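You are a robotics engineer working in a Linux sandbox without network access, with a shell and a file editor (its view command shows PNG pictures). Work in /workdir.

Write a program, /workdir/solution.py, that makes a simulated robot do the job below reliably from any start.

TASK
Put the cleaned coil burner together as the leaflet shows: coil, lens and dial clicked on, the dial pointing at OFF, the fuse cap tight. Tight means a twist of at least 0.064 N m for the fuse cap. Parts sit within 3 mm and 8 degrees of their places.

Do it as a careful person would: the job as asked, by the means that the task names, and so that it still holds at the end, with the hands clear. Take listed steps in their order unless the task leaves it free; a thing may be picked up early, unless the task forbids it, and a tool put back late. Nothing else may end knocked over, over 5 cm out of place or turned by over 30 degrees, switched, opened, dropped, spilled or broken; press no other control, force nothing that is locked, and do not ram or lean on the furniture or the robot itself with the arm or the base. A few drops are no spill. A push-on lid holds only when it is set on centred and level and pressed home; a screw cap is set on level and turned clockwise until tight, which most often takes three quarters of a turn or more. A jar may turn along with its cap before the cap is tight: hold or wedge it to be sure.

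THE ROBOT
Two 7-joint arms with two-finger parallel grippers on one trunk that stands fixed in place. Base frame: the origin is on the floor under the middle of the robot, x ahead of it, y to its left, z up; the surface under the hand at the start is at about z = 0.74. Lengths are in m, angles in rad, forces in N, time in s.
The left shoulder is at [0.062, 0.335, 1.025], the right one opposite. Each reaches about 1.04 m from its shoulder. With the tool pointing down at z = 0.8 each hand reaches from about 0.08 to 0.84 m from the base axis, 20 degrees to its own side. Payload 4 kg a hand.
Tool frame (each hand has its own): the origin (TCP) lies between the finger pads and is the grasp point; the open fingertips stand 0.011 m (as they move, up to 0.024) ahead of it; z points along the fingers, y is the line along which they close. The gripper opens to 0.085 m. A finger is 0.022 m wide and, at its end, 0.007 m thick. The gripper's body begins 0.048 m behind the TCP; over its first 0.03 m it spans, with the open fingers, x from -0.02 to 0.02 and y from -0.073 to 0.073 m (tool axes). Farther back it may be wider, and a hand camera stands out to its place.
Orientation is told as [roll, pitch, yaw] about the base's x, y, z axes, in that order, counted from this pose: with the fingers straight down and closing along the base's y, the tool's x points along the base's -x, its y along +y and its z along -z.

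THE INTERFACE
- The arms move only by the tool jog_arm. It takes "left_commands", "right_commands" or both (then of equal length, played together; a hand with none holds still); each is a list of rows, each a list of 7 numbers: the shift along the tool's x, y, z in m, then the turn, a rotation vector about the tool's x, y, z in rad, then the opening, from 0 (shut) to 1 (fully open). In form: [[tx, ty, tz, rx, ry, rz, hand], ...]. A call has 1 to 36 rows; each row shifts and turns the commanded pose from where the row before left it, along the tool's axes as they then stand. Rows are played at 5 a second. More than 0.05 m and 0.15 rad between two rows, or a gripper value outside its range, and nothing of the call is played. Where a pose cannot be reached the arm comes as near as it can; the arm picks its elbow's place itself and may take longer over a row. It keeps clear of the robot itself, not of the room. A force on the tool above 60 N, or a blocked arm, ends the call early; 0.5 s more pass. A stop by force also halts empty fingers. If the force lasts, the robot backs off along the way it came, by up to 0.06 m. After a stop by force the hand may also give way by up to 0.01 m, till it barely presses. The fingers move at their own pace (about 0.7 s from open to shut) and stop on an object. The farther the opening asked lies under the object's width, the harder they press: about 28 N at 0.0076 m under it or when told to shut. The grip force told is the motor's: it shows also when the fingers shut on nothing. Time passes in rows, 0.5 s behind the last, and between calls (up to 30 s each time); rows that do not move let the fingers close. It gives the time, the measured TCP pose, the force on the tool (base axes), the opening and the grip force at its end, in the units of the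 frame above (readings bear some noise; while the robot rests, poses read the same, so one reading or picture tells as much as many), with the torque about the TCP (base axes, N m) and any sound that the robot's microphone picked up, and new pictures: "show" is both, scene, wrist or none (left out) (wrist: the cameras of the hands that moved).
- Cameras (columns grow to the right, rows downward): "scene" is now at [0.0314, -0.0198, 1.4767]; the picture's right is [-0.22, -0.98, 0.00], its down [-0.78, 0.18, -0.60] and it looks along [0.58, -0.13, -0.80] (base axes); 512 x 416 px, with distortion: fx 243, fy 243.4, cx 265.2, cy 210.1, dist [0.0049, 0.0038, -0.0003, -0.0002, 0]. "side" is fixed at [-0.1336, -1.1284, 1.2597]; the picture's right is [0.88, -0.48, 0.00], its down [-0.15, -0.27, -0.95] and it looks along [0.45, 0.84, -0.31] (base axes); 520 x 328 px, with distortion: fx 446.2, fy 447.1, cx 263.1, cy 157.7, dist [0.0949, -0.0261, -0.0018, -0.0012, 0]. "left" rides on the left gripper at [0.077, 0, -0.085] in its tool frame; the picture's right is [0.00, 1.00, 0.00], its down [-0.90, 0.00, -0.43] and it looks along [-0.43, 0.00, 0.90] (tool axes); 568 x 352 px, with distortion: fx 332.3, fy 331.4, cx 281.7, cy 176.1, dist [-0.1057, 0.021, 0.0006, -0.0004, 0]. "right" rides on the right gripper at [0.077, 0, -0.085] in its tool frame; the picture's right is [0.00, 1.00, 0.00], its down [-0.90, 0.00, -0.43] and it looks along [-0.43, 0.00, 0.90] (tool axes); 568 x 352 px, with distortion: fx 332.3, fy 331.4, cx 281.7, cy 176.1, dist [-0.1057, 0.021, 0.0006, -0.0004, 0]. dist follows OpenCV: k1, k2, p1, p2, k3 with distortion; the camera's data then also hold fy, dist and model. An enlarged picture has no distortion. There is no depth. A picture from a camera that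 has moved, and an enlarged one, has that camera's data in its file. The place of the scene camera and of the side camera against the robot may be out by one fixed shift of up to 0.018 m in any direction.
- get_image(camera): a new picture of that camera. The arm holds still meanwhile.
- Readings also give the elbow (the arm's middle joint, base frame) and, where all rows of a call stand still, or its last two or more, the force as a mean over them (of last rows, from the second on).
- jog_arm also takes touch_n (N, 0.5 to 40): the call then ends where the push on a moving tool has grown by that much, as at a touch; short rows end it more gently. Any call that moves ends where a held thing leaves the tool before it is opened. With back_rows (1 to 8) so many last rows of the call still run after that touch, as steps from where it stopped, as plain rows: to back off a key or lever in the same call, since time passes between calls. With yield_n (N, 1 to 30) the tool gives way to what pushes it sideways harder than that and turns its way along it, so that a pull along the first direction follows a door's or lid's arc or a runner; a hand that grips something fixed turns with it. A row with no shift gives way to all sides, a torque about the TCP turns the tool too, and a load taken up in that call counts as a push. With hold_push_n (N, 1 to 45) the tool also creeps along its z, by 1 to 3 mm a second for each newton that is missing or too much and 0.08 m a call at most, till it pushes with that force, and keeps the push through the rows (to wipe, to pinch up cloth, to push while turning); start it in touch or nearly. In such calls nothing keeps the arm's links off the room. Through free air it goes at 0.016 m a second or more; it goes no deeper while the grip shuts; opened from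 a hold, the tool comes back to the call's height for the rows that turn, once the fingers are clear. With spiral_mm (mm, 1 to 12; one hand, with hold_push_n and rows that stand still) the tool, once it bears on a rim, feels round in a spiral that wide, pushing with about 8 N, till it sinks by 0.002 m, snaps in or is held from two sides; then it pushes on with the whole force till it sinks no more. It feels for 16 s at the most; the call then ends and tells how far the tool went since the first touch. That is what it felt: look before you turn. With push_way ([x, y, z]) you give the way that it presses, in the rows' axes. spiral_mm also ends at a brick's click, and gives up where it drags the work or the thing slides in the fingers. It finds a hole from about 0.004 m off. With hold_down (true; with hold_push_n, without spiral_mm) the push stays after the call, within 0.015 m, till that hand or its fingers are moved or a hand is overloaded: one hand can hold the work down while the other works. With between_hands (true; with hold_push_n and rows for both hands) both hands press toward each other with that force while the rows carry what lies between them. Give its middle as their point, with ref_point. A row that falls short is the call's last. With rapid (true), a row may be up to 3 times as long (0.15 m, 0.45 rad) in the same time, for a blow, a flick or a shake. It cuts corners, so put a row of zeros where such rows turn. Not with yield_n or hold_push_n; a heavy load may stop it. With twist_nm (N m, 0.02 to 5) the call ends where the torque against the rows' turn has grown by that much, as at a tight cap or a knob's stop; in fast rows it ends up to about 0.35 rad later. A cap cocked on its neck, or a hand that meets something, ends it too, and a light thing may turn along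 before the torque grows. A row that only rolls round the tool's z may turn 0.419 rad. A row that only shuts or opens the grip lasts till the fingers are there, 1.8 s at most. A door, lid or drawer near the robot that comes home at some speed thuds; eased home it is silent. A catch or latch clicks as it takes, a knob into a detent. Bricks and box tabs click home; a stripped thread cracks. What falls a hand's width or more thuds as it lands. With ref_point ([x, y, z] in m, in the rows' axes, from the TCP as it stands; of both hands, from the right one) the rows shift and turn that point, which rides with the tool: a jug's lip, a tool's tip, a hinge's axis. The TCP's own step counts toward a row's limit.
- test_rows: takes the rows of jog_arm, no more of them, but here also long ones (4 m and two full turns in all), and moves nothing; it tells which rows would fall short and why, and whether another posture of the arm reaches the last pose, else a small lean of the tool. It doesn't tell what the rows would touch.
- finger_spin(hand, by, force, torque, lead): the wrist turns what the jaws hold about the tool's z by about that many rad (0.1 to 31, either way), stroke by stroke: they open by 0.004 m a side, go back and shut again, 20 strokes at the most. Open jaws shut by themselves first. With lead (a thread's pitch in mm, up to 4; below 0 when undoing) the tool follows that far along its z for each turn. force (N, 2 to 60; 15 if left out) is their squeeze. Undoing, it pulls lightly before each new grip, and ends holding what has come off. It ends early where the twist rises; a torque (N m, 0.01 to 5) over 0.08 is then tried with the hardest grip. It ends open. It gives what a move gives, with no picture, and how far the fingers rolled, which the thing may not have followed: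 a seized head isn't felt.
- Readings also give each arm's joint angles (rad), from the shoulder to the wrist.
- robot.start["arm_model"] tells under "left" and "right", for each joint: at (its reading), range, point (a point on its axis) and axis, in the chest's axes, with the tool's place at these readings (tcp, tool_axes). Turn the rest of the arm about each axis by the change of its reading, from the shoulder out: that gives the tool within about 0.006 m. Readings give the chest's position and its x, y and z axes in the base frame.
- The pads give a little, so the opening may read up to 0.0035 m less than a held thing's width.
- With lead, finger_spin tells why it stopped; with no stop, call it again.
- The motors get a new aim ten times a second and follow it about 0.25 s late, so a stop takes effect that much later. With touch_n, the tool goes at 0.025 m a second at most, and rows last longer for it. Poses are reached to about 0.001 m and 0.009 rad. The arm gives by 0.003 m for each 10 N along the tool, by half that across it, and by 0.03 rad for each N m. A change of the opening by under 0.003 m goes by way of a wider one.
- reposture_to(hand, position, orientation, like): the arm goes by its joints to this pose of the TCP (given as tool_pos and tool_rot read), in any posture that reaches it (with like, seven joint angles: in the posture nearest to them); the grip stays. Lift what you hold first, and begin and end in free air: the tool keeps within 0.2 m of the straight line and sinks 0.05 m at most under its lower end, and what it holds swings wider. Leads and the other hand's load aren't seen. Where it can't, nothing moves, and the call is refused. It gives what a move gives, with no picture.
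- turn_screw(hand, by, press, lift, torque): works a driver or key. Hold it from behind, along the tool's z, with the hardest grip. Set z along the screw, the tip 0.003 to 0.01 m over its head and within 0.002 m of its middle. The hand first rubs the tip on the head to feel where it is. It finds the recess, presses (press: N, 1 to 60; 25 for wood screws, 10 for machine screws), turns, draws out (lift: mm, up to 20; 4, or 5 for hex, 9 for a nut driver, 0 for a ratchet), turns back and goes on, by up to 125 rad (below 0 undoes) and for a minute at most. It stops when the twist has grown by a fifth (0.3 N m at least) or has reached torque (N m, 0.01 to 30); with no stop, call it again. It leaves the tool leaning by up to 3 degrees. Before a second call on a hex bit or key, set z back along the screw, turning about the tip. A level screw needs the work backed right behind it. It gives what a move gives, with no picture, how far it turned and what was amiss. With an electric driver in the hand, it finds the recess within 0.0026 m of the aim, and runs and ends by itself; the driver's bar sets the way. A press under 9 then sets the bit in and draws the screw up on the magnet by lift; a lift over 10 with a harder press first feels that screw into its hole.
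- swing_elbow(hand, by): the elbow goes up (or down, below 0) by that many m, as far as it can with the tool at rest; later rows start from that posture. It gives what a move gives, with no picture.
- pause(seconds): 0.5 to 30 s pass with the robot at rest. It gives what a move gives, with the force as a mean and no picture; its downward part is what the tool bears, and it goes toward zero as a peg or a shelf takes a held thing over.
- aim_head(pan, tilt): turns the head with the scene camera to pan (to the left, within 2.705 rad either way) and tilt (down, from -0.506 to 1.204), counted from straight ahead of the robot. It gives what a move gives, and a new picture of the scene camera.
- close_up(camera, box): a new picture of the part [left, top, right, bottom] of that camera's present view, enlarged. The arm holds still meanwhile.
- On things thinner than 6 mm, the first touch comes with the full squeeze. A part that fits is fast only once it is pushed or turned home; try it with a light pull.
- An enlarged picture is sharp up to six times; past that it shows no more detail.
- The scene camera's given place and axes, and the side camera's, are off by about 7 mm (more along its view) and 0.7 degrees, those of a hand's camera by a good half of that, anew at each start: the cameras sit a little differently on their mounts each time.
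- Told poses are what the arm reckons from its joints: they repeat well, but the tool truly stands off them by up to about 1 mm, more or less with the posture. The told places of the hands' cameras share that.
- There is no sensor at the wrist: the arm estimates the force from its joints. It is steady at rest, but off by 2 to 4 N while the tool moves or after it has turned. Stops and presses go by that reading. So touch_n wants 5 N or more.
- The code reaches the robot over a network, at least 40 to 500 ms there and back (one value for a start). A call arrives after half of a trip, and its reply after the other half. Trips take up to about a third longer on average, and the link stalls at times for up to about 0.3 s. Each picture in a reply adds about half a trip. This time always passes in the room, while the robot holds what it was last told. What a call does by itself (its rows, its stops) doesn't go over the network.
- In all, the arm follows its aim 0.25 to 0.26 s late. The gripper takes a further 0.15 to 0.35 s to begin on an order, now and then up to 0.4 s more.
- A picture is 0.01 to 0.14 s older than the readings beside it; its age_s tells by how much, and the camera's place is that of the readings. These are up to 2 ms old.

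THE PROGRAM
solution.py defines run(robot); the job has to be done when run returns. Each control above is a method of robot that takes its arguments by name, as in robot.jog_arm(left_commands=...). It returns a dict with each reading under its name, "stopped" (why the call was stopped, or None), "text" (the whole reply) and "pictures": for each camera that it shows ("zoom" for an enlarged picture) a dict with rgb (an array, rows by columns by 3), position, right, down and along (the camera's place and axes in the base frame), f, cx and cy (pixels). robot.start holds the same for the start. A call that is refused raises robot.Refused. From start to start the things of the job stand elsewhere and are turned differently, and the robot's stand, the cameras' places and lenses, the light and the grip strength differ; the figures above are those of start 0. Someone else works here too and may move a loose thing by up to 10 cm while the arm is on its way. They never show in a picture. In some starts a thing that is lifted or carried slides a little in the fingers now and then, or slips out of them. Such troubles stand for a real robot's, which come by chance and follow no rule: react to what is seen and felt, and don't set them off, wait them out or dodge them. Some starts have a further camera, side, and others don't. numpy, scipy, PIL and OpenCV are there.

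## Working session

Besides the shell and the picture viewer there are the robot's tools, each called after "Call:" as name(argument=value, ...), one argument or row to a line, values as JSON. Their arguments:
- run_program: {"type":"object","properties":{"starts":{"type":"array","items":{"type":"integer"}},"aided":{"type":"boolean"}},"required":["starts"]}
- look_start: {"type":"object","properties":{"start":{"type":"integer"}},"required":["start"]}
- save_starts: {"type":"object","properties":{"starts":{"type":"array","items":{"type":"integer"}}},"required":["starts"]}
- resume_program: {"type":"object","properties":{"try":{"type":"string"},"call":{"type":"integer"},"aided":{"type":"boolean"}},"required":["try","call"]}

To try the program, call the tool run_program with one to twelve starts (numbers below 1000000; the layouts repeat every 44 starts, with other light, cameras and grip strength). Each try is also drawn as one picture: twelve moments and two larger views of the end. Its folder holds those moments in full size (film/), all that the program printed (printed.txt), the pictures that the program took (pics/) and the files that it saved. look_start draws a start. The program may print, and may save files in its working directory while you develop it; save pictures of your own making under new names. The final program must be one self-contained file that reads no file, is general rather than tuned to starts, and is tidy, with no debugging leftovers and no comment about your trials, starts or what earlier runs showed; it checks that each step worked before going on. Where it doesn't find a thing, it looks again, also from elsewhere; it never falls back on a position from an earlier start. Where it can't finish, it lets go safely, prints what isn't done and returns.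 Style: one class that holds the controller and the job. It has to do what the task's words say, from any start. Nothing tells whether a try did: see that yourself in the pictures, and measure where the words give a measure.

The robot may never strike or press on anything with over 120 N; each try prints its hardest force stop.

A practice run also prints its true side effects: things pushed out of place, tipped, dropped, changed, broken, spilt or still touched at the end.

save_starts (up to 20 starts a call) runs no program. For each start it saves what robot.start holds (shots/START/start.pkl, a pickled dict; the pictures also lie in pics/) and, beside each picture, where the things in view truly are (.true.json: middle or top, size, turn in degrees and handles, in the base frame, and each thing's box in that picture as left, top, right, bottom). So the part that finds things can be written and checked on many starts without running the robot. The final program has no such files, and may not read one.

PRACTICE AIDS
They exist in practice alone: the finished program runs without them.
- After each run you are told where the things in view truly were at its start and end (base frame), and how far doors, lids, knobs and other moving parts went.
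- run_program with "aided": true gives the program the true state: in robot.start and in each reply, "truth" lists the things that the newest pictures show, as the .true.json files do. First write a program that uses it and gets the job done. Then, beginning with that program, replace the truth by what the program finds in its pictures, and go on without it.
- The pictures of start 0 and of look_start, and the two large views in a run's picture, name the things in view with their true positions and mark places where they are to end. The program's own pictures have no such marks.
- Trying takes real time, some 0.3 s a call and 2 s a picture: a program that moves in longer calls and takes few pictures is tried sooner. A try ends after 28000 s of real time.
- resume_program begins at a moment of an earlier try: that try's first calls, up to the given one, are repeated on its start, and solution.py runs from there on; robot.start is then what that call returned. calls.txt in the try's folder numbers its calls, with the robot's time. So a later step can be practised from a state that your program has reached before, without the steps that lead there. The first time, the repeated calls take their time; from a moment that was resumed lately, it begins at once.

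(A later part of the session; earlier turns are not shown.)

```bash
cd /workdir && cat src/c_vision.py src/c_zarm.py
```

```text
# ------------------------------------------------------------------ vision

LEVEL = np.array([8 * MM, 8 * MM, 8 * MM, 0.001, 0.001, 0.1])
SLIDING = LEVEL * [1, 1, 0.003, 1, 1, 1]
FREE = np.array([8 * MM, 8 * MM, 8 * MM, 0.2, 0.2, 0.2])
SEATED = np.array([MM, MM, 3 * MM, 0.03, 0.03, 0.05])
SPINNING = np.array([0.1 * MM, 0.1 * MM, 0.1 * MM, 0.001, 0.001, 0.1])
GRAZING = 0.25


def make_view(picture, pose):
    """An undistorted picture and its camera's pose.

    blockers (pose, boxes) and mask tell what is hidden; levels are heights at which things may rest.
    """
    rgb = np.asarray(picture["rgb"], np.float32)
    mix = np.array([[1 / 3, 1 / 3, 1 / 3], [0.8, -0.8, 0], [0.4, 0.4, -0.8]], np.float32)
    return SimpleNamespace(rgb=rgb, tones=cv2.GaussianBlur(rgb @ mix.T, (0, 0), 0.9), pose=pose,
                           f=picture["f"], centre=np.array([picture["cx"], picture["cy"]]),
                           blockers=[], levels=[], mask=np.zeros(rgb.shape[:2], np.uint8))


def project(view, points):
    local = carry(inverse(view.pose), points)
    depth = np.maximum(local[..., 2], 0.005)
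    return view.centre + view.f * local[..., :2] / depth[..., None], depth


def sample(image, pixels, border=cv2.BORDER_REPLICATE):
    pixels = np.clip(pixels, -9, 9999).astype(np.float32)
    return cv2.remap(image, pixels[..., 0], pixels[..., 1], cv2.INTER_LINEAR, borderMode=border)


def in_frame(view, pixels):
    return np.all((pixels > 3) & (pixels < np.array(view.rgb.shape[1::-1]) - 4), axis=-1)


def cover(view, points):
    """Masks the part of the picture that a thing with these surface points takes up."""
    pixels, depth = project(view, points)
    near = np.all(np.abs(pixels - view.centre) < view.centre + 80, axis=1)
    for (u, v), radius in zip(pixels[near], view.f * 2.8 * MM / depth[near]):
        cv2.circle(view.mask, (int(u), int(v)), int(radius) + 1, 1, -1)


def in_sight(view, points):
    pixels = project(view, points)[0]
    seen = in_frame(view, pixels)
    seen[seen] = view.mask[tuple(pixels[seen].astype(int).T[::-1])] == 0
    for pose, boxes in view.blockers:
        eye = carry(inverse(pose), view.pose[:3, 3])
        rays = carry(inverse(pose), points) - eye + 1e-12
        crossings = (boxes[:, :, None] - eye) / rays
        enter, leave = crossings.min(axis=1).max(axis=-1), crossings.max(axis=1).min(axis=-1)
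        seen &= ~np.any((enter < leave) & (enter < 0.98) & (leave > 0), axis=0)
    return seen


def outline(model, pose, eye):
    """The edge samples seen from eye: points, directions, outward normals, cues, rows."""
    to_eye = unit(carry(inverse(pose), eye) - model[:, :3])
    squarely = dot(model[:, 6:9], to_eye)
    own = squarely > 0
    rim = own != (dot(model[:, 9:12], to_eye) > 0)
    rows = np.flatnonzero(rim | (squarely > GRAZING) & (model[:, 16] == 0))
    seen = model[rows]
    out = unit(np.cross(seen[:, 3:6], to_eye[rows])) * np.where(own[rows], 1, -1)[:, None]
    bulge = np.where(rim[rows, None], out, unit(seen[:, 6:9] + seen[:, 9:12]))
    rotation = pose[:3, :3].T
    return SimpleNamespace(point=carry(pose, seen[:, :3] + seen[:, 15:16] * bulge),
                           along=seen[:, 3:6] @ rotation, out=out @ rotation,
                           cue=seen[:, 12:15], rows=rows)


def edge_strength(slope, cue):
    """How strong a colour slope is, counting only slopes that agree with the cue."""
    size = np.linalg.norm(slope, axis=-1)
    agreeing = np.clip(-3 * dot(slope, cue), 0, size)
    return np.where(np.any(cue != 0, axis=-1), agreeing, size)


def match_edges(model, pose, view, reach):
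    """Finds the picture's edge within reach of each visible sample of the model."""
    edges = outline(model, pose, view.pose[:3, 3])
    pixel, depth = project(view, edges.point)
    keep = in_sight(view, edges.point)
    if not keep.any():
        return None
    point, pixel, scale = edges.point[keep], pixel[keep], view.f / depth[keep]
    tangent = unit(project(view, point + 1e-5 * edges.along[keep])[0] - pixel)
    normal = tangent[:, ::-1] * [1, -1]
    normal *= np.sign(dot(normal, project(view, point + 1e-5 * edges.out[keep])[0] - pixel))[:, None]
    span = max(3, int(reach * np.median(scale)))
    steps = np.arange(-span - 2, span + 3)
    track = pixel[:, None] + steps[:, None] * normal[:, None]
    profile = sum(sample(view.tones, track + k * tangent[:, None]) for k in (-1.5, 0, 1.5)) / 3
    strength = edge_strength((profile[:, 2:] - profile[:, :-2]) / 2, edges.cue[keep, None])
    before, here, after = strength[:, :-2], strength[:, 1:-1], strength[:, 2:]
    steps = steps[2:-2]
    peaks = (here >= before) & (here > after) & (here > 1.2) & in_frame(view, track[:, 2:-2])
    merit = peaks * np.sqrt(np.minimum(here, 25)) * np.exp(-0.7 * (steps / span) ** 2)
    best = np.arange(len(point)), merit.argmax(axis=1)
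    curve = np.minimum(before[best] - 2 * here[best] + after[best], -1e-6)
    offset = steps[best[1]] + np.clip(0.5 * (before[best] - after[best]) / curve, -1, 1)
    return SimpleNamespace(
        view=view, point=point, pixel=pixel, normal=normal, scale=scale, offset=offset,
        weight=peaks[best] * np.minimum(here[best] / 4, 1), rows=edges.rows[keep])


def fit(model, pose, views, slack, reach=3 * MM, axes=np.eye(3)):
    """Lays the model (or one model for each picture) onto the pictures' edges.

    slack tells how far the pose is expected to be off along and about each of
    the axes. Returns the better pose and the share of the outline that matches.
    """
    anchor = pose
    freedoms = np.kron(np.eye(2), axes) / slack
    stiffness = freedoms @ freedoms.T
    pairs = list(zip(model if isinstance(model, list) else [model] * len(views), views))
    share = 0.0
    for width in np.r_[np.repeat(np.geomspace(reach, 0.5 * MM, 4), 2), 0.5 * MM]:
        matches = [m for m in (match_edges(shape, pose, view, width) for shape, view in pairs) if m]
        if sum(len(m.point) for m in matches) < 12:
            return pose, 0.0
        slopes = []
        for m in matches:
            pull = np.c_[m.normal, -dot(m.normal, m.pixel - m.view.centre) / m.view.f]
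            pull = pull @ m.view.pose[:3, :3].T * m.scale[:, None]
            slopes.append(np.hstack([pull, np.cross(m.point - pose[:3, 3], pull)]))
        slope = np.vstack(slopes)
        offset, weight, scale = (np.concatenate([getattr(m, key) for m in matches])
                                 for key in ("offset", "weight", "scale"))
        spread = np.maximum(0.6, 0.3 * width * scale)
        strayed, change = change_between(anchor, pose), np.zeros(6)
        for softness in (3, 2, 1, 1, 1):
            misfit = (offset - slope @ change) / (softness * spread)
            trust = 0.25 * weight / (spread * (1 + misfit ** 2)) ** 2
            weighted = slope.T * trust
            change = np.linalg.solve(weighted @ slope + stiffness, weighted @ offset - stiffness @ strayed)
        pose = nudged(pose, change)
        close = np.abs(offset - slope @ change) < np.maximum(1.0, 0.3 * MM * scale)
        share = float(np.mean(close * np.minimum(2 * weight, 1)))
    return pose, share


def tint_level(rgb, tint):
    """From 0 to 1, how clearly colours are red, blue, greyer than wood, or grey and not dark."""
    red, green, blue = np.moveaxis(np.log(rgb + 15), -1, 0)
    grey = (0.45 - np.abs(red - blue - 0.12)) / 0.2
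    level = {"red": (red - green - 0.35) / 0.25, "blue": (blue - red - 0.05) / 0.3,
             "grey": grey, "pale": np.minimum(grey, (green - 4.5) / 0.5)}[tint]
    return np.clip(level, 0, 1)


def upper_patch(part, pose):
    points = carry(pose, part.patch)
    return points[points[:, 2] > points[:, 2].max() - 5 * MM] if part.rolls else points


def onto_level(eye, points, level):
    rays = points - eye
    return (eye + rays * (level - eye[2]) / rays[..., 2:])[..., :2]


def evidence_maps(view, corner, level, cell, count):
    """Maps of tints and of edges (by cue and direction; less amid clutter), as seen on a level plane."""
    steps = np.arange(count) * cell
    grid = np.stack([*np.meshgrid(corner[0] + steps, corner[1] + steps), np.full((count, count), level)], -1)
    pixels, depth = project(view, grid)
    blur = max(0.3, 0.45 * cell * view.f / np.median(depth))
    tones = sample(cv2.GaussianBlur(view.tones, (0, 0), blur), pixels)
    rgb = sample(cv2.GaussianBlur(view.rgb, (0, 0), blur), pixels)
    seen = in_frame(view, pixels).astype(np.float32)
    dx, dy = (cv2.Sobel(tones, -1, *order, scale=1 / 8) for order in ((1, 0), (0, 1)))
    steep = np.sqrt(dot(dx, dx) + dot(dy, dy)) + 1e-3
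    maps = {}

    def evidence(key):
        if key not in maps and isinstance(key, str):
            maps[key] = seen * tint_level(rgb, key)
        if key not in maps:
            angle = key[0] * np.pi / 8
            slope = dx * np.float32(np.cos(angle)) + dy * np.float32(np.sin(angle))
            aligned = (edge_strength(slope, np.float32(key[1:])) / steep) ** 8
            edges = cv2.dilate(seen * aligned * steep ** 2 / (steep ** 2 + 16), np.ones((3, 3)))
            maps[key] = edges * (1 - cv2.blur(edges, (25, 25)))
        return maps[key]
    return evidence


def search(part, view, guesses, radius, cell, odds=None):
    """Slides the part, posed as each guess, within radius; returns (score, pose), best first.

    odds, if given, tells for an array of shifts how likely each is.
    """
    eye = view.pose[:3, 3]
    outlines = [outline(part.sketch, guess, eye) for guess in guesses]
    level = np.mean([edges.point[:, 2].mean() for edges in outlines])
    flat = onto_level(eye, np.vstack([edges.point for edges in outlines]), level)
    reach = int(radius / cell) + 1
    corner = flat.min(axis=0) - (reach + 2) * cell
    span = int(np.ptp(flat, axis=0).max() / cell) + 6
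    evidence = evidence_maps(view, corner, level, cell, span + 2 * reach + 1)
    steps = np.arange(-reach, reach + 1) * cell
    shifts = np.stack(np.meshgrid(steps, steps, 0), axis=-1)[:, :, 0]
    weights = odds(shifts) if odds else 1

    def votes(points, keys):
        cells = np.round((onto_level(eye, points, level) - corner) / cell).astype(int) - reach
        chosen = np.unique(np.linspace(0, len(cells) - 1, 120).astype(int))
        total = np.zeros((2 * reach + 1, 2 * reach + 1), np.float32)
        for i in chosen:
            u, v = np.clip(cells[i], 0, span)
            total += evidence(keys[i])[v:v + len(total), u:u + len(total)]
        return total / len(chosen)

    found = []
    for guess, edges in zip(guesses, outlines):
        here = onto_level(eye, edges.point, level)
        normal = (onto_level(eye, edges.point + 1e-5 * edges.along, level) - here)[:, ::-1] * [1, -1]
        normal *= np.sign(dot(normal, onto_level(eye, edges.point + 1e-5 * edges.out, level) - here))[:, None]
        direction = np.round(np.arctan2(normal[:, 1], normal[:, 0]) * 8 / np.pi) % 16
        score = votes(edges.point, list(map(tuple, np.c_[direction, edges.cue])))
        if part.tint:
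            patch = upper_patch(part, guess)
            score *= 0.4 + 0.6 * votes(patch, [part.tint] * len(patch))
        score = cv2.GaussianBlur(score, (0, 0), 0.6) * weights
        stretch = (edges.point[:, 2].mean() - eye[2]) / (level - eye[2])
        for _ in range(2):
            _, best, _, at = cv2.minMaxLoc(score)
            found.append((best, shift(shifts[at[::-1]] * stretch) @ guess))
            cv2.circle(score, at, 12, 0, -1)
    return sorted(found, key=lambda item: -item[0])


def distinct(part, found, count):
    """The best few of the (score, pose) that lie at different places."""
    best = []
    for score, pose in sorted(found, key=lambda item: -item[0]):
        if len(best) < count and all(apart(part, pose, other) > min(0.025, 0.7 * part.size) for _, other in best):
            best.append((score, pose))
    return best


def facing(part, pose, view):
    """From -1 (the part's underside faces the camera) to 1 (its top does)."""
    return dot(pose[:3, 2], unit(view.pose[:3, 3] - carry(pose, part.middle)))


def shows_bore(part, pose, view):
    """Whether the end taken for the top is darker within the bore's radius than just beyond it."""
    rings = carry(pose, np.multiply.outer(part.bore, bearing(around(36))) * MM + Z * part.height)
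    within, beyond = np.log(sample(view.tones[..., 0], project(view, rings)[0]) + 5)
    return np.percentile(beyond - within, 70) > (0.4 if upright(pose) else 0.19)


def by_its_mark(part, pose, view):
    """The pose spun until the part's mark lies on the red in the picture; None if no mark shows."""
    spun = [pose @ turn(Z * angle) for angle in around(120)]
    pixels = project(view, [carry(guess, part.mark) for guess in spun])[0]
    redness = np.log(sample(view.rgb, pixels) + 15).mean(axis=1) @ [1, -1, 0]
    return spun[redness.argmax()] if redness.max() - np.median(redness) > 0.2 else None


def with_true_spin(part, pose, view):
    """The pose, with the spin of a marked part measured anew."""
    spun = None if part.mark is None or facing(part, pose, view) < GRAZING else by_its_mark(part, pose, view)
    return pose if spun is None else fit(part.model, spun, [view], SPINNING, MM, spun[:3, :3])[0]


def orient(part, pose, view):
    """Finds which way a round part's mark points, and tells its ends apart if one of them is in view."""
    flip = end_over_end(part.height)
    if abs(facing(part, pose, view)) < GRAZING:
        return pose
    pose = pose if facing(part, pose, view) > 0 else pose @ flip
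    if part.mark is not None:
        spun = by_its_mark(part, pose, view)
        return pose @ flip if spun is None else spun
    return pose @ flip if part.bore and shows_bore(part, pose, view) else pose


def colour_match(part, pose, view):
    """Up to 1, how well the part's tint shows; paleness counts for little, as it fades in the hand's shadow."""
    points = upper_patch(part, pose)
    pixels = project(view, points[in_sight(view, points)])[0]
    level = tint_level(sample(view.rgb, pixels[None]), part.tint).mean() if len(pixels) else 0.4
    return min(1, level + (0.85 if part.tint == "pale" else 0.4))


def measure(part, pose, view, reach):
    """Refines a resting part's rough pose; returns it and, from 0 to 1, how sure that is."""
    pose, _ = fit(part.sketch, pose, [view], FREE, reach)
    if part.rolls:
        pose = orient(part, pose, view)
    pose, share = fit(part.model, pose, [view], FREE, 1.5 * MM)
    points = outline(part.model, pose, view.pose[:3, 3]).point
    seen = in_sight(view, points)
    if not seen.any() or not (part.rolls or upright(pose)):
        return pose, 0.0
    flat = tilted_to(pose, np.round(tilt(pose) / (np.pi / 2)) * np.pi / 2, part.middle)
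    ray = points[seen].mean(axis=0) - view.pose[:3, 3]
    rises = [rise for rise in np.subtract(view.levels, lowest(part, flat)) if abs(rise) < 0.02]
    fits = [(*fit(part.model, shift(ray * rise / ray[2]) @ flat, [view], SLIDING if rises else LEVEL, 1.5 * MM), rise)
            for rise in rises or [0]]
    flat, flat_share, _ = max(fits, key=lambda found: found[1] - 5 * abs(found[2]))
    if not upright(pose) or flat_share > 0.85 * share or rises and abs(tilt(pose) - tilt(flat)) < 3.5 * DEG:
        pose = flat
    return pose, max(flat_share, 0.9 * share) * min(1, 3 * seen.mean()) * colour_match(part, pose, view)


def recognise(part, guess, view):
    """Tries every way that the part could lie near the guess; returns the best pose and how sure it is."""
    spot = np.r_[carry(guess, part.middle)[:2], lowest(part, guess)]
    cell = min(part.size / 25, 2 * MM)
    best, surest = guess, 0.0
    for askew in (False, True):
        guesses = [shift(spot) @ pose for pose in resting_poses(part, askew)]
        for _, rough in search(part, view, guesses, 0.01 + 0.2 * part.size, cell)[:5]:
            pose, sureness = measure(part, rough, view, 2.5 * cell)
            sureness *= in_frame(view, project(view, carry(pose, part.model[:, :3]))[0]).mean()
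            if sureness > surest:
                best, surest = pose, sureness
        if surest > 0.8:
            break
    return best, surest


def best_guise(part, method, *arguments):
    """Applies measure or recognise to each of the part's guises; returns the best pose, sureness and guise."""
    return max(((*method(guise, *arguments), guise) for guise in guises(part)),
               key=lambda found: found[1] + 0.1 * (found[2] is STAND))


# ---------------------------------------------------------------- the arms

HANDS = ("left", "right")
HANDEDNESS = {"left": -1, "right": 1}
UPPER_ARM, FOREARM, WRIST_LENGTH = 0.421, 0.314, 0.31
STILL = np.zeros(6)


def parking_pose(hand):
    return hand_pose([0.36, -0.38 * HANDEDNESS[hand], 1.08], -1.2 * HANDEDNESS[hand])


def wrist_from_shoulder(hand, pose):
    return pose[:3, 3] - WRIST_LENGTH * pose[:3, 2] - [0.062, -0.335 * HANDEDNESS[hand], 1.025]


def arm_bearing(hand, pose):
    return np.arctan2(*wrist_from_shoulder(hand, pose)[1::-1])


def posture(hand, pose):
    """The arm's stretch, the wrist's bend and the last joint's roll, with the elbow up."""
    wrist, pointing = wrist_from_shoulder(hand, pose), pose[:3, 2]
    stretch, across = np.linalg.norm(wrist), unit(np.cross(Z, wrist))
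    dip = np.arccos(np.clip((stretch ** 2 + FOREARM ** 2 - UPPER_ARM ** 2) / (2 * stretch * FOREARM), -1, 1))
    forearm = carry(turn(across * dip), unit(wrist))
    hinge = across if pointing[2] < -0.95 else np.cross(forearm, pointing)
    roll = np.arctan2(dot(hinge, pose[:3, 0]), -dot(hinge, pose[:3, 1]))
    return np.array([stretch, np.arccos(np.clip(dot(forearm, pointing), -1, 1)), roll])


def excess(value, easy, limit):
    """0 while a value is on the easy side, 1 at its limit, and more beyond."""
    return max(0, (value - easy) / (limit - easy)) ** 2


def straightened(pose):
    return hand_pose(pose[:3, 3], hand_yaw(pose))


def level_roll(hand, pose):
    """The last joint's roll once the tool is turned to point straight down."""
    return wrap(hand_yaw(pose) - arm_bearing(hand, straightened(pose)) - np.pi)


def strain(hand, pose):
    """0 for an easy pose, 1 or more near a limit. Only the right wrist has room to lie low, and not at the back."""
    stretch, bend, roll = posture(hand, pose)
    may_lean = hand == "right" and pose[0, 2] > -0.3 and abs(level_roll(hand, pose)) < 2
    return (excess(stretch, 0.69, 0.722) + excess(stretch, 0.3, 0.255) + excess(bend, 1.7, 2.0)
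            + excess(abs(roll), 2.3, 2.9) + excess(wrist_from_shoulder(hand, pose)[0], 0.1, 0.03)
            + excess(HANDEDNESS[hand] * pose[1, 3], 0.05, 0.25)
            + (0 if may_lean else excess(np.pi - tilt(pose), 0.55, 0.7)))


def rows_through(hand, poses, roll, step, twist):
    """Rows along straight lines through the poses; the hand turns the way its last joint's roll allows."""
    stops, way = poses[:1], poses[:1]
    for start, goal in zip(poses, poses[1:]):
        if abs(wrap(hand_yaw(goal) - hand_yaw(start))) > 0.5:
            stops += [shift(pose[:3, 2] * [-0.12, -0.12, 0]) @ straightened(pose)
                      for pose in (start, goal) if pose[2, 2] > -0.75]
        stops.append(goal)
    roll += wrap(level_roll(hand, poses[0]) - roll)
    for start, goal in zip(stops, stops[1:]):
        spin = wrap(hand_yaw(goal) - hand_yaw(start))
        roll += spin + wrap(level_roll(hand, goal) - level_roll(hand, start) - spin)
        if abs(roll) > np.pi and abs(spin) > 0.3:
            spin, roll = np.array([spin, roll]) - 2 * np.pi * np.sign(roll)
        lean = change_between(start, turn(-Z * spin) @ goal)[3:]
        travel = goal[:3, 3] - start[:3, 3]
        count = int(max(np.linalg.norm(travel) / step, (abs(spin) + np.linalg.norm(lean)) / twist)) + 1
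        way += [frame((turn(Z * spin * t) @ turn(lean * t) @ start)[:3, :3], start[:3, 3] + travel * t)
                for t in np.linspace(0, 1, count + 1)[1:]]
    return [change_between(np.eye(4), inverse(a) @ b) for a, b in zip(way, way[1:])]


# ------------------------------------------------- how each part is handled

LEANS = (0, 0.22, -0.22, 0.45, -0.45)


def handled(part, seat, entry, enough, width, tips, at=(0, 0), **more):
    """Adds to a part where it goes and how it is gripped.

    seat: its origin's place on the burner. entry, enough: the heights at which it begins to go
    on, and at which it may be let go. way: the places, counted from the seat, that it passes.
    width, at, yaws, leans: the grip's opening, place and directions. tips: how far the fingertips
    stay above its underside. sway: how far a picture is believed that shows it askew in the grip.
    """
    is_round = part.headings == 1 and part.mark is None
    vars(part).update(seat=shift(np.multiply(seat, MM)), entry=entry * MM, enough=enough * MM, width=width * MM,
                      tips=tips * MM, at=np.multiply([*at, 0], MM), yaws=(0,), leans=LEANS, clicks=False, sway=0.04,
                      way=np.outer([0, 4, 8], Z) * MM,
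                      twins=[turn(Z * angle) for angle in around(16 if is_round else 1)])
    vars(part).update(more)
    return part


PARTS = (handled(BOWL, (*WELL, 28), 60, 31, 50, 7),
         handled(RING, (*WELL, 50), 58, 53.5, 12.5, 4, yaws=(0, np.pi), at=(0, 67)),
         handled(COIL, (*WELL, 48.3), 61, 50, 20, 5, yaws=(np.pi / 2, -np.pi / 2), clicks=True),
         handled(TRAY, (24, -90, 11.2), 13.8, 13.8, 40, 9, yaws=(-np.pi / 2,), at=(0, -3.5), leans=(0, 0.22),
                 way=np.outer(np.arange(0, 108, 4), -Y) * MM),
         handled(DIAL, (*SHAFT, 51.3), 63, 52.8, 32, 5, yaws=around(16), clicks=True),
         handled(LENS, (*LAMP, 50.6), 59, 52, 16.5, 3, clicks=True, sway=0.01),
         handled(FUSE, (*HOLDER, 50), 68, 62, 6.2, 20, leans=(0,), sway=0.03),
         handled(CAP, (*HOLDER, 59), 82, 65.5, 23, 10, sway=0.01))
TRAY_END = Y * 0.123
TRAY_MOUTH = TRAY.seat @ shift([0, -0.124, TRAY.entry - TRAY.seat[2, 3]])
LOWEST_LEAN = 1.09
JAW_GAP = 0.011
CAP_PITCH = 1.25 * MM
CAP_TORQUE = 0.12


def fingertips(tool, opening):
    return carry(tool, [(side * 11 * MM, 0, tip_reach(opening)) for side in (1, -1)])


def top_grip(part, yaw, lean=0.0, aside=0.0):
    """The tool's pose in the part's own frame for a grip from above."""
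    tool = hand_pose(part.at, yaw, lean) @ shift([aside, 0, 6 * MM - tip_reach(part.width)])
    return shift(Z * (part.tips - fingertips(tool, part.width)[:, 2].min())) @ tool


def top_grips(part, yaws, leans):
    """(cost, grip) for grips from above; leaning or off-centre ones help with reach and room."""
    asides = (0, 3.5 * MM, -3.5 * MM) if part is LENS else (0,)
    return [(abs(lean) + 0.15 * bool(aside), top_grip(part, yaw, lean, aside))
            for yaw in yaws for lean in leans for aside in asides]


def side_grip(part, pose, yaw, pitch, width):
    """A grip on a toppled part: on its ends, or on its sides and clear of what faces along yaw."""
    tool, ahead = hand_pose(carry(pose, part.middle), yaw, pitch), bearing(yaw)
    body, tips = carry(pose, part.body), fingertips(tool, width)
    spare = np.ptp(body @ ahead) - 22 * MM
    margin = np.clip(spare, 1.5 * MM, 10 * MM) if width == part.width else spare / 2
    forward = (body @ ahead).max() - margin - (tips @ ahead).max()
    return inverse(pose) @ shift(ahead * forward + Z * (body[:, 2].min() + 0.7 * MM - tips[:, 2].min())) @ tool


def pose_in_grip(part, width, expected, view):
    """Where a held part is seen, and how well it matches. A slide or pivot counts only if it fits much better."""
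    pinch = view.tool @ shift(Z * (tip_reach(width) - 6 * MM))
    firm, loose = (np.array([0.5 * MM, 0.3 * MM, z * MM, 0.004, part.sway, 0.02]) for z in (0.7, 8))
    fits = [(0, *fit(part.model, expected, [view], firm, 2 * MM, pinch[:3, :3]))]
    for slide, pivot in product((-3, 0, 3, 6, 9), (0, -1, 1, -2, 2)):
        slipped = pinch @ shift(Z * slide * MM) @ turn(Y * 2.5 * part.sway * pivot) @ inverse(pinch) @ expected
        fits.append((0.1 + 0.06 * abs(pivot), *fit(part.model, slipped, [view], loose, 2 * MM, pinch[:3, :3])))
    _, pose, share = max(fits, key=lambda found: found[2] - found[0])
    return with_true_spin(part, pose, view), share


def crowding(tool, opening, obstacles, floor):
    """0 where the hand has room, 1 or more where it would touch the obstacle points or the floor."""
    boxes = np.concatenate([finger_boxes(opening), HAND_BOXES])
    local = carry(inverse(tool), obstacles)
    local = local[np.linalg.norm(local[:, :2], axis=1) < 0.12]
    gap = np.maximum(boxes[:, None, 0] - local, local - boxes[:, None, 1]).max(axis=-1).min(initial=1.0)
    depths = tool[2, 3] + (boxes * tool[2, :3]).min(axis=1).sum(axis=-1) - floor
    return excess(gap, 6 * MM, MM) + excess(depths.min(), 0, -MM) + excess(depths[-2:].min(), 0.035, 0.015)


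def overreach(tool, opening):
    """How far the low parts of a hand, posed in the burner's frame, reach out to where unknown things may stand."""
    boxes = np.concatenate([finger_boxes(opening), HAND_BOXES])
    corners = carry(tool, [corner for box in boxes for corner in product(*box.T)])
    low = corners[corners[:, 2] < 0.085]
    return np.maximum(low[:, 0] - 0.11, np.abs(low[:, 1]) - 0.31).max(initial=0)


def likeness(tool, other):
    """1 for two equal poses of the tool, falling towards 0 as they differ."""
    return np.exp(-np.sum((change_between(tool, other) / np.repeat([0.03, 0.2], 3)) ** 2))


def spins(pose, pivot, spot):
    """The pose with its own point pivot over the spot, at every heading."""
    centred = shift(-carry(pose, pivot) * [1, 1, 0]) @ pose
    return [shift(spot * [1, 1, 0]) @ turn(Z * angle) @ centred for angle in around(16)]
```

```bash
cd /workdir && cat src/d_robot.py
```

```text
# ------------------------------------------------------------ the controller

TABLE_HEIGHT = 0.74
BOARD_THICKNESS = 0.01


class BurnerAssembly:
    """Moves the arms, looks, and fits the burner's parts one after the other.

    A step that goes wrong raises RuntimeError; the part is then let go, found again and tried anew.
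    """

    def __init__(self, robot):
        self.robot = robot
        self.reading = robot.start
        self.cameras = dict(robot.start["pictures"])
        self.jaw = {hand: robot.start[hand + "_opening"] for hand in HANDS}
        self.mount = {}
        self.reading_gaps = {hand: [] for hand in HANDS}
        self.scene_error = np.zeros(3)
        self.head_sighting = None
        self.hand = None
        self.places = {}
        self.fitted = []
        self.held = None
        self.snapped = False
        self.troubles = 0
        self.failed_grips = []

    # -- readings and motion of the hand at work

    def tool_of(self, hand):
        rotation = Rotation.from_euler("xyz", self.reading[hand + "_tool_rot"]).as_matrix()
        return frame(rotation, self.reading[hand + "_tool_pos"]) @ DOWNWARD

    @property
    def tool(self):
        return self.tool_of(self.hand)

    @property
    def opening(self):
        return self.reading[self.hand + "_opening"]

    @property
    def burner(self):
        return self.places[BURNER.name]

    @property
    def ground(self):
        return self.burner[2, 3] if BURNER.name in self.places else TABLE_HEIGHT

    def act(self, control, **arguments):
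        self.reading = getattr(self.robot, control)(**arguments)
        self.snapped |= "snap" in self.reading["text"].partition("heard:")[2].partition("\n")[0]
        return self.reading

    def commands(self, rows):
        grip = float(np.clip(self.jaw[self.hand] / FULL_OPENING, 0, 1))
        return {self.hand + "_commands": [[*map(float, row), grip] for row in rows]}

    def play(self, rows, **options):
        """Plays rows of shifts and turns with the present grip; False if an expected touch ended them."""
        for first in range(0, len(rows), 36):
            reply = self.act("jog_arm", **self.commands(rows[first:first + 36]), **options)
            if "out of reach" in reply["text"]:
                raise RuntimeError("a pose was out of the arm's reach")
            if reply["stopped"] and (not options or "left the tool" in reply["stopped"]):
                raise RuntimeError(reply["stopped"])
            if reply["stopped"]:
                return False
        return True

    def rows_to(self, goals, step, twist):
        roll = HANDEDNESS[self.hand] * self.reading[self.hand + "_joint angles"][6]
        return rows_through(self.hand, [self.tool, *goals], roll, step, twist)

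    def can_pass(self, *goals):
        try:
            return "fall short" not in self.robot.test_rows(**self.commands(self.rows_to(goals, 0.3, 0.6)))["text"]
        except self.robot.Refused:
            return False

    def move(self, *goals, step=0.03, settle=2):
        self.play(self.rows_to(goals, step, 0.14) + [STILL] * settle)

    def align(self, goal, tolerance=0.7 * MM):
        """Corrects the command until the measured fingertips are where the goal has them."""
        tips = shift(Z * 0.025)
        for _ in range(3):
            error = change_between(self.tool @ tips, goal @ tips)
            if np.linalg.norm(error * [1, 1, 0.3, 0.04, 0.04, 0.03]) < tolerance:
                break
            self.move(goal, step=0.01)

    def advance(self, travel, force=11, step=2.5 * MM):
        """Shifts the tool until a touch that is felt twice; returns how much of the travel is left."""
        way, end = unit(travel), self.tool[:3, 3] + travel
        for _ in range(2):
            left = dot(end - self.tool[:3, 3], way)
            count = int(left / step) + 1
            row = np.r_[way @ self.tool[:3, :3] * left / count, 0, 0, 0]
            if left < 0.3 * MM or self.snapped or self.play([row] * count + [STILL], touch_n=force):
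                break
        return dot(end - self.tool[:3, 3], way)

    def set_jaw(self, opening):
        self.jaw[self.hand] = opening
        self.play([STILL])

    def raised(self, pose, height=0.15):
        return shift(Z * max(0, self.ground + height - pose[2, 3])) @ pose

    def park(self, hand):
        """Puts a hand that is well up in the air at its side of the table, with the elbow up."""
        pose = parking_pose(hand)
        self.act("reposture_to", hand=hand, position=pose[:3, 3].tolist(), orientation=[0, 0, hand_yaw(pose)],
                 like=[-0.15, 0.1, 0, 1.7, 0, 1.3, 2.1])

    def use(self, hand):
        """Makes a hand (or None) the one at work; the other waits out of the way."""
        if self.hand not in (hand, None):
            with suppress(RuntimeError):
                self.move(self.raised(self.tool, 0.2), step=0.04, settle=0)
                if self.can_pass(parking_pose(self.hand)):
                    self.move(parking_pose(self.hand), step=0.04, settle=0)
            self.park(self.hand)
        self.hand = hand
        if hand and hand not in self.mount:
            self.calibrate()

    # -- pictures

    def photograph(self, points, margin, camera=None):
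        """An enlarged picture that holds the points, with a margin (m) round them."""
        camera = camera or self.hand
        lens = self.cameras[camera]
        pose = self.tool @ self.mount[camera] if camera in HANDS else self.camera_pose(camera, lens)
        local = carry(inverse(pose), np.atleast_2d(points))
        depth = np.maximum(local[:, 2:], 0.02)
        slopes = np.clip(np.vstack([(local[:, :2] - margin) / depth, (local[:, :2] + margin) / depth]), -1.2, 1.2)
        squared = dot(slopes, slopes)[:, None]
        bend = 1 + lens["dist"][0] * squared + lens["dist"][1] * squared ** 2
        size = np.array(lens["rgb"].shape[1::-1])
        pixels = np.clip([lens["cx"], lens["cy"]] + lens["f"] * slopes * bend, 0, size)
        half = size / 2 * np.clip((np.ptp(pixels, axis=0) / size).max(), 1 / 6, 1)
        middle = np.clip((pixels.min(axis=0) + pixels.max(axis=0)) / 2, half, size - half)
        reply = self.robot.close_up(camera=camera, box=[*map(float, middle - half), *map(float, middle + half)])
        picture = reply["pictures"]["zoom"]
        view = make_view(picture, self.camera_pose(camera, picture))
        if camera in HANDS:
            view.tool = view.pose @ inverse(self.mount[camera])
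            view.blockers.append((view.tool, np.concatenate([finger_boxes(self.opening + 3 * MM), HAND_BOXES[:1]])))
        return view

    def picture_of(self, part, pose, margin=0.008):
        view = self.photograph(carry(pose, part.body), margin)
        if part is BURNER:
            return self.without_parts(view, pose)
        close_by = np.abs(carry(inverse(self.burner) @ pose, part.middle)).max() < 0.18
        on_board = close_by or part is FUSE and upright(pose)
        view.levels = [self.ground] if on_board else [self.ground, self.ground - BOARD_THICKNESS]
        if part is not BOWL:
            view.blockers.append((self.burner, np.array([[(-104, -80, 0), (104, 80, 49)]]) * MM))
        return view

    def without_parts(self, view, burner):
        """The view, with the parts masked that hide some of the top of a burner so posed."""
        for part in PARTS:
            if part.name in self.fitted and part.seat[2, 3] > 0.04:
                cover(view, carry(burner @ part.seat, part.body))
        if self.held:
            cover(view, carry(self.load, self.held.part.body))
        return view

    def camera_pose(self, camera, picture):
        """The told pose of a picture's camera, corrected by what is known of its errors."""
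        axes = np.column_stack([picture["right"], picture["down"], picture["along"]])
        told = frame(Rotation.from_matrix(axes).as_matrix(), picture["position"])
        if camera not in HANDS:
            return shift(-self.scene_error) @ told
        tool = told @ inverse(CAMERA_MOUNT)
        gaps = self.reading_gaps[camera]
        gaps.append(self.tool[:3, 3] - tool[:3, 3])
        return shift(np.median(gaps[-15:], axis=0)) @ tool @ self.mount[camera]

    def sight_fingers(self):
        """Where the fingers seem to be against the camera's nominal mount, and how well they match."""
        models, views = [], []
        for opening in (0.03, FULL_OPENING):
            self.set_jaw(opening)
            for model in np.split(finger_model(self.opening), 2 if opening == FULL_OPENING else 1):
                view = self.photograph(carry(self.tool, model[:, :3]), 0.01)
                view.pose, view.blockers = CAMERA_MOUNT, []
                models.append(model)
                views.append(view)
        guesses = [shift(CAMERA_MOUNT[:3, 2] * depth) for depth in np.linspace(-0.018, 0.018, 13)]
        starts = search(SimpleNamespace(sketch=models[0], tint=None), views[0], guesses, 0.012, 0.4 * MM)[:4]
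        slack = np.array([0.01, 0.01, 0.01, 0.007, 0.007, 0.007])
        return max((fit(models, start, views, slack, 2 * MM) for _, start in starts), key=lambda found: found[1])

    def calibrate(self):
        """Finds where the hand's camera truly sits, if need be against several backgrounds."""
        self.mount[self.hand] = CAMERA_MOUNT
        sightings = [self.sight_fingers()]
        while sightings[-1][1] < 0.93 and len(sightings) < 3:
            self.move(shift([0, 0.12 * HANDEDNESS[self.hand], -0.07]) @ self.tool)
            sightings.append(self.sight_fingers())
        self.mount[self.hand] = inverse(max(sightings, key=lambda found: found[1])[0]) @ CAMERA_MOUNT

    # -- finding things

    def candidates(self, part, view, spot, radius, on_top=False):
        """Scored poses that the part may have near a spot, on the work surface or on top of the burner."""
        def odds(shifts):
            local = carry(inverse(self.burner), spot + shifts)
            in_area = (local[..., 0] < 0.21) * np.interp(np.abs(local[..., 1]), (0.3, 0.45), (1, 0))
            return in_area * (self.over_burner(spot + shifts) == on_top)

        cell, scored = np.clip(part.size / 14, MM, 2.5 * MM), []
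        for guise in guises(part):
            guesses = [shift([*spot[:2], self.ground + 0.05 * on_top]) @ pose for pose in resting_poses(guise, False)]
            found = [(score * (1 if upright(pose) and guise is not FUSE else 0.8), pose)
                     for score, pose in search(guise, view, guesses, radius, cell, None if part is BURNER else odds)]
            scored += [(score * measure(guise, pose, view, 2 * cell)[1] ** 0.5, pose)
                       for score, pose in distinct(part, found, 5) if score > 0.05]
        return scored

    def over_burner(self, points):
        return np.all(np.abs(carry(inverse(self.burner), points)[..., :2]) < BURNER.body[:, :2].max(axis=0), axis=-1)

    def survey(self, parts):
        """Looks over the table with the head; returns the likeliest poses of each of the parts."""
        self.use(None)
        spots = [np.array([x, y, self.ground]) for x in (0.32, 0.58) for y in (-0.29, 0, 0.29)]
        tiles = [(spot, self.photograph(spot, 0.3 if parts[0] is BURNER else 0.2, "scene")) for spot in spots]
        return [distinct(part, [found for spot, view in tiles for found in self.candidates(part, view, spot, 0.16)], 3)
                for part in parts]

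    def look_at(self, point, away, side=0):
        """Brings the camera over a point if the arm can; side turns the hand from its easiest heading."""
        ahead = inverse(shift(carry(CAMERA_MOUNT, [0, -0.1 * away, away])))
        easiest = arm_bearing(self.hand, hand_pose(point, 0)) - HANDEDNESS[self.hand] * (1.7 + side)
        poses = [hand_pose(point, easiest + swing, pitch) @ ahead
                 for pitch in (0, -0.25, -0.5) for swing in (0, 0.4, -0.4, 0.8, -0.8, 1.1, -1.1)]
        for pose in sorted(poses, key=lambda pose: max(0.2, strain(self.hand, pose))):
            if strain(self.hand, pose) < 0.2 or self.can_pass(self.raised(self.tool), pose):
                self.move(self.raised(self.tool), pose, step=0.04, settle=3)
                return True
        return False

    def may_rest(self, part, pose):
        """Whether the pose is at a likely height, and not within the burner or a part that is fitted."""
        middle, height = carry(pose, part.middle), lowest(part, pose) - self.ground
        taken = [carry(self.burner @ other.seat, other.body) for other in PARTS if other.name in self.fitted]
        if part.rolls and not upright(pose) and taken:
            if np.linalg.norm(np.vstack(taken) - middle, axis=1).min() < 0.3 * part.width:
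                return False
        on_top = part is not BURNER and self.over_burner(middle)
        return -0.018 + 0.06 * (on_top and part.rolls) < height < (0.09 if on_top else 0.04)

    def inspect(self, part, spot, side):
        """Looks for the part round a spot with the hand's camera; returns its pose or None."""
        if not self.look_at(spot, 0.3, side):
            return None
        wide = self.photograph(spot, 0.13 + part.size)
        tiers = (False,) if part is BURNER else (True, False) if self.over_burner(spot) else (False, True)
        best, surest = None, 0.66 if part is FUSE else 0.58
        for on_top in tiers:
            for _, guess in distinct(part, self.candidates(part, wide, spot, 0.15, on_top), 2 + len(guises(part))):
                view = self.picture_of(part, guess, 0.01 + 0.2 * part.size)
                pose, sureness, _ = best_guise(part, recognise, guess, view)
                sureness -= 0.06 * sum(np.linalg.norm((tool - pose)[:2, 3]) < 0.03 for tool in self.failed_grips)
                if sureness > surest and self.may_rest(part, pose):
                    best, surest = pose, sureness
                    if sureness > 0.82 or not part.rolls:
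                        return best
        return best

    def likely_spots(self, part):
        """Where to look, and from which side: the last known place, what the head sees, then everywhere."""
        if part.name in self.places:
            last = carry(self.places[part.name], part.middle)
            yield from ((last, side) for side in np.roll((0, 1.6), self.troubles))
        for _, pose in self.survey([part])[0]:
            yield carry(pose, part.middle), 0
        middle = self.burner[:3, 3] if BURNER.name in self.places else np.array([0.5, 0, self.ground])
        for aside, ahead in product((0, -0.22, 0.22), (-0.16, 0.03)):
            yield middle + [ahead, aside, 0], 0.8

    def locate(self, part):
        for spot, side in self.likely_spots(part):
            nearer = "left" if spot[1] > 0 else "right"
            self.use(self.hand if self.hand and strain(self.hand, self.raised(hand_pose(spot, np.pi))) == 0
                     and spot[1] * HANDEDNESS[self.hand] < 0.12 else nearer)
            self.jaw[self.hand] = FULL_OPENING
            pose = self.inspect(part, spot, side)
            if pose is not None:
                self.places[part.name] = pose
                return pose
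        raise LookupError(f"the {part.name} is nowhere to be seen")

    def get_bearings(self):
        """Finds the burner, learns the head camera's error from it, and notes where the parts seem to lie."""
        for hand in HANDS:
            self.park(hand)
        self.cameras["scene"] = self.act("aim_head", pan=0.0, tilt=1.05)["pictures"]["scene"]
        self.locate(BURNER)
        self.use(None)
        self.scene_error = self.burner_from_head(np.linspace(-0.05, 0.05, 11))[:3, 3] - self.burner[:3, 3]
        self.places.update({part.name: found[0][1] for part, found in zip(PARTS, self.survey(PARTS)) if found})

    def burner_from_head(self, depths=(0,)):
        """Where the head's camera sees the burner; depths are shifts along the line of sight to try."""
        view = self.without_parts(self.photograph(carry(self.burner, BURNER.body), 0.05, "scene"), self.burner)
        ray = unit(self.burner[:3, 3] - view.pose[:3, 3])
        found = search(BURNER, view, [shift(ray * depth) @ self.burner for depth in depths], 0.05, 1.5 * MM)
        guesses = [self.burner] + [pose for _, pose in found[:len(depths) + 1]]
        slack = 2 * LEVEL if len(depths) > 1 else SLIDING
        fits = [fit(BURNER.model, guess, [view], slack, 2.5 * MM) for guess in guesses]
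        self.head_sighting = max(fits, key=lambda result: result[1])[0]
        return self.head_sighting
```

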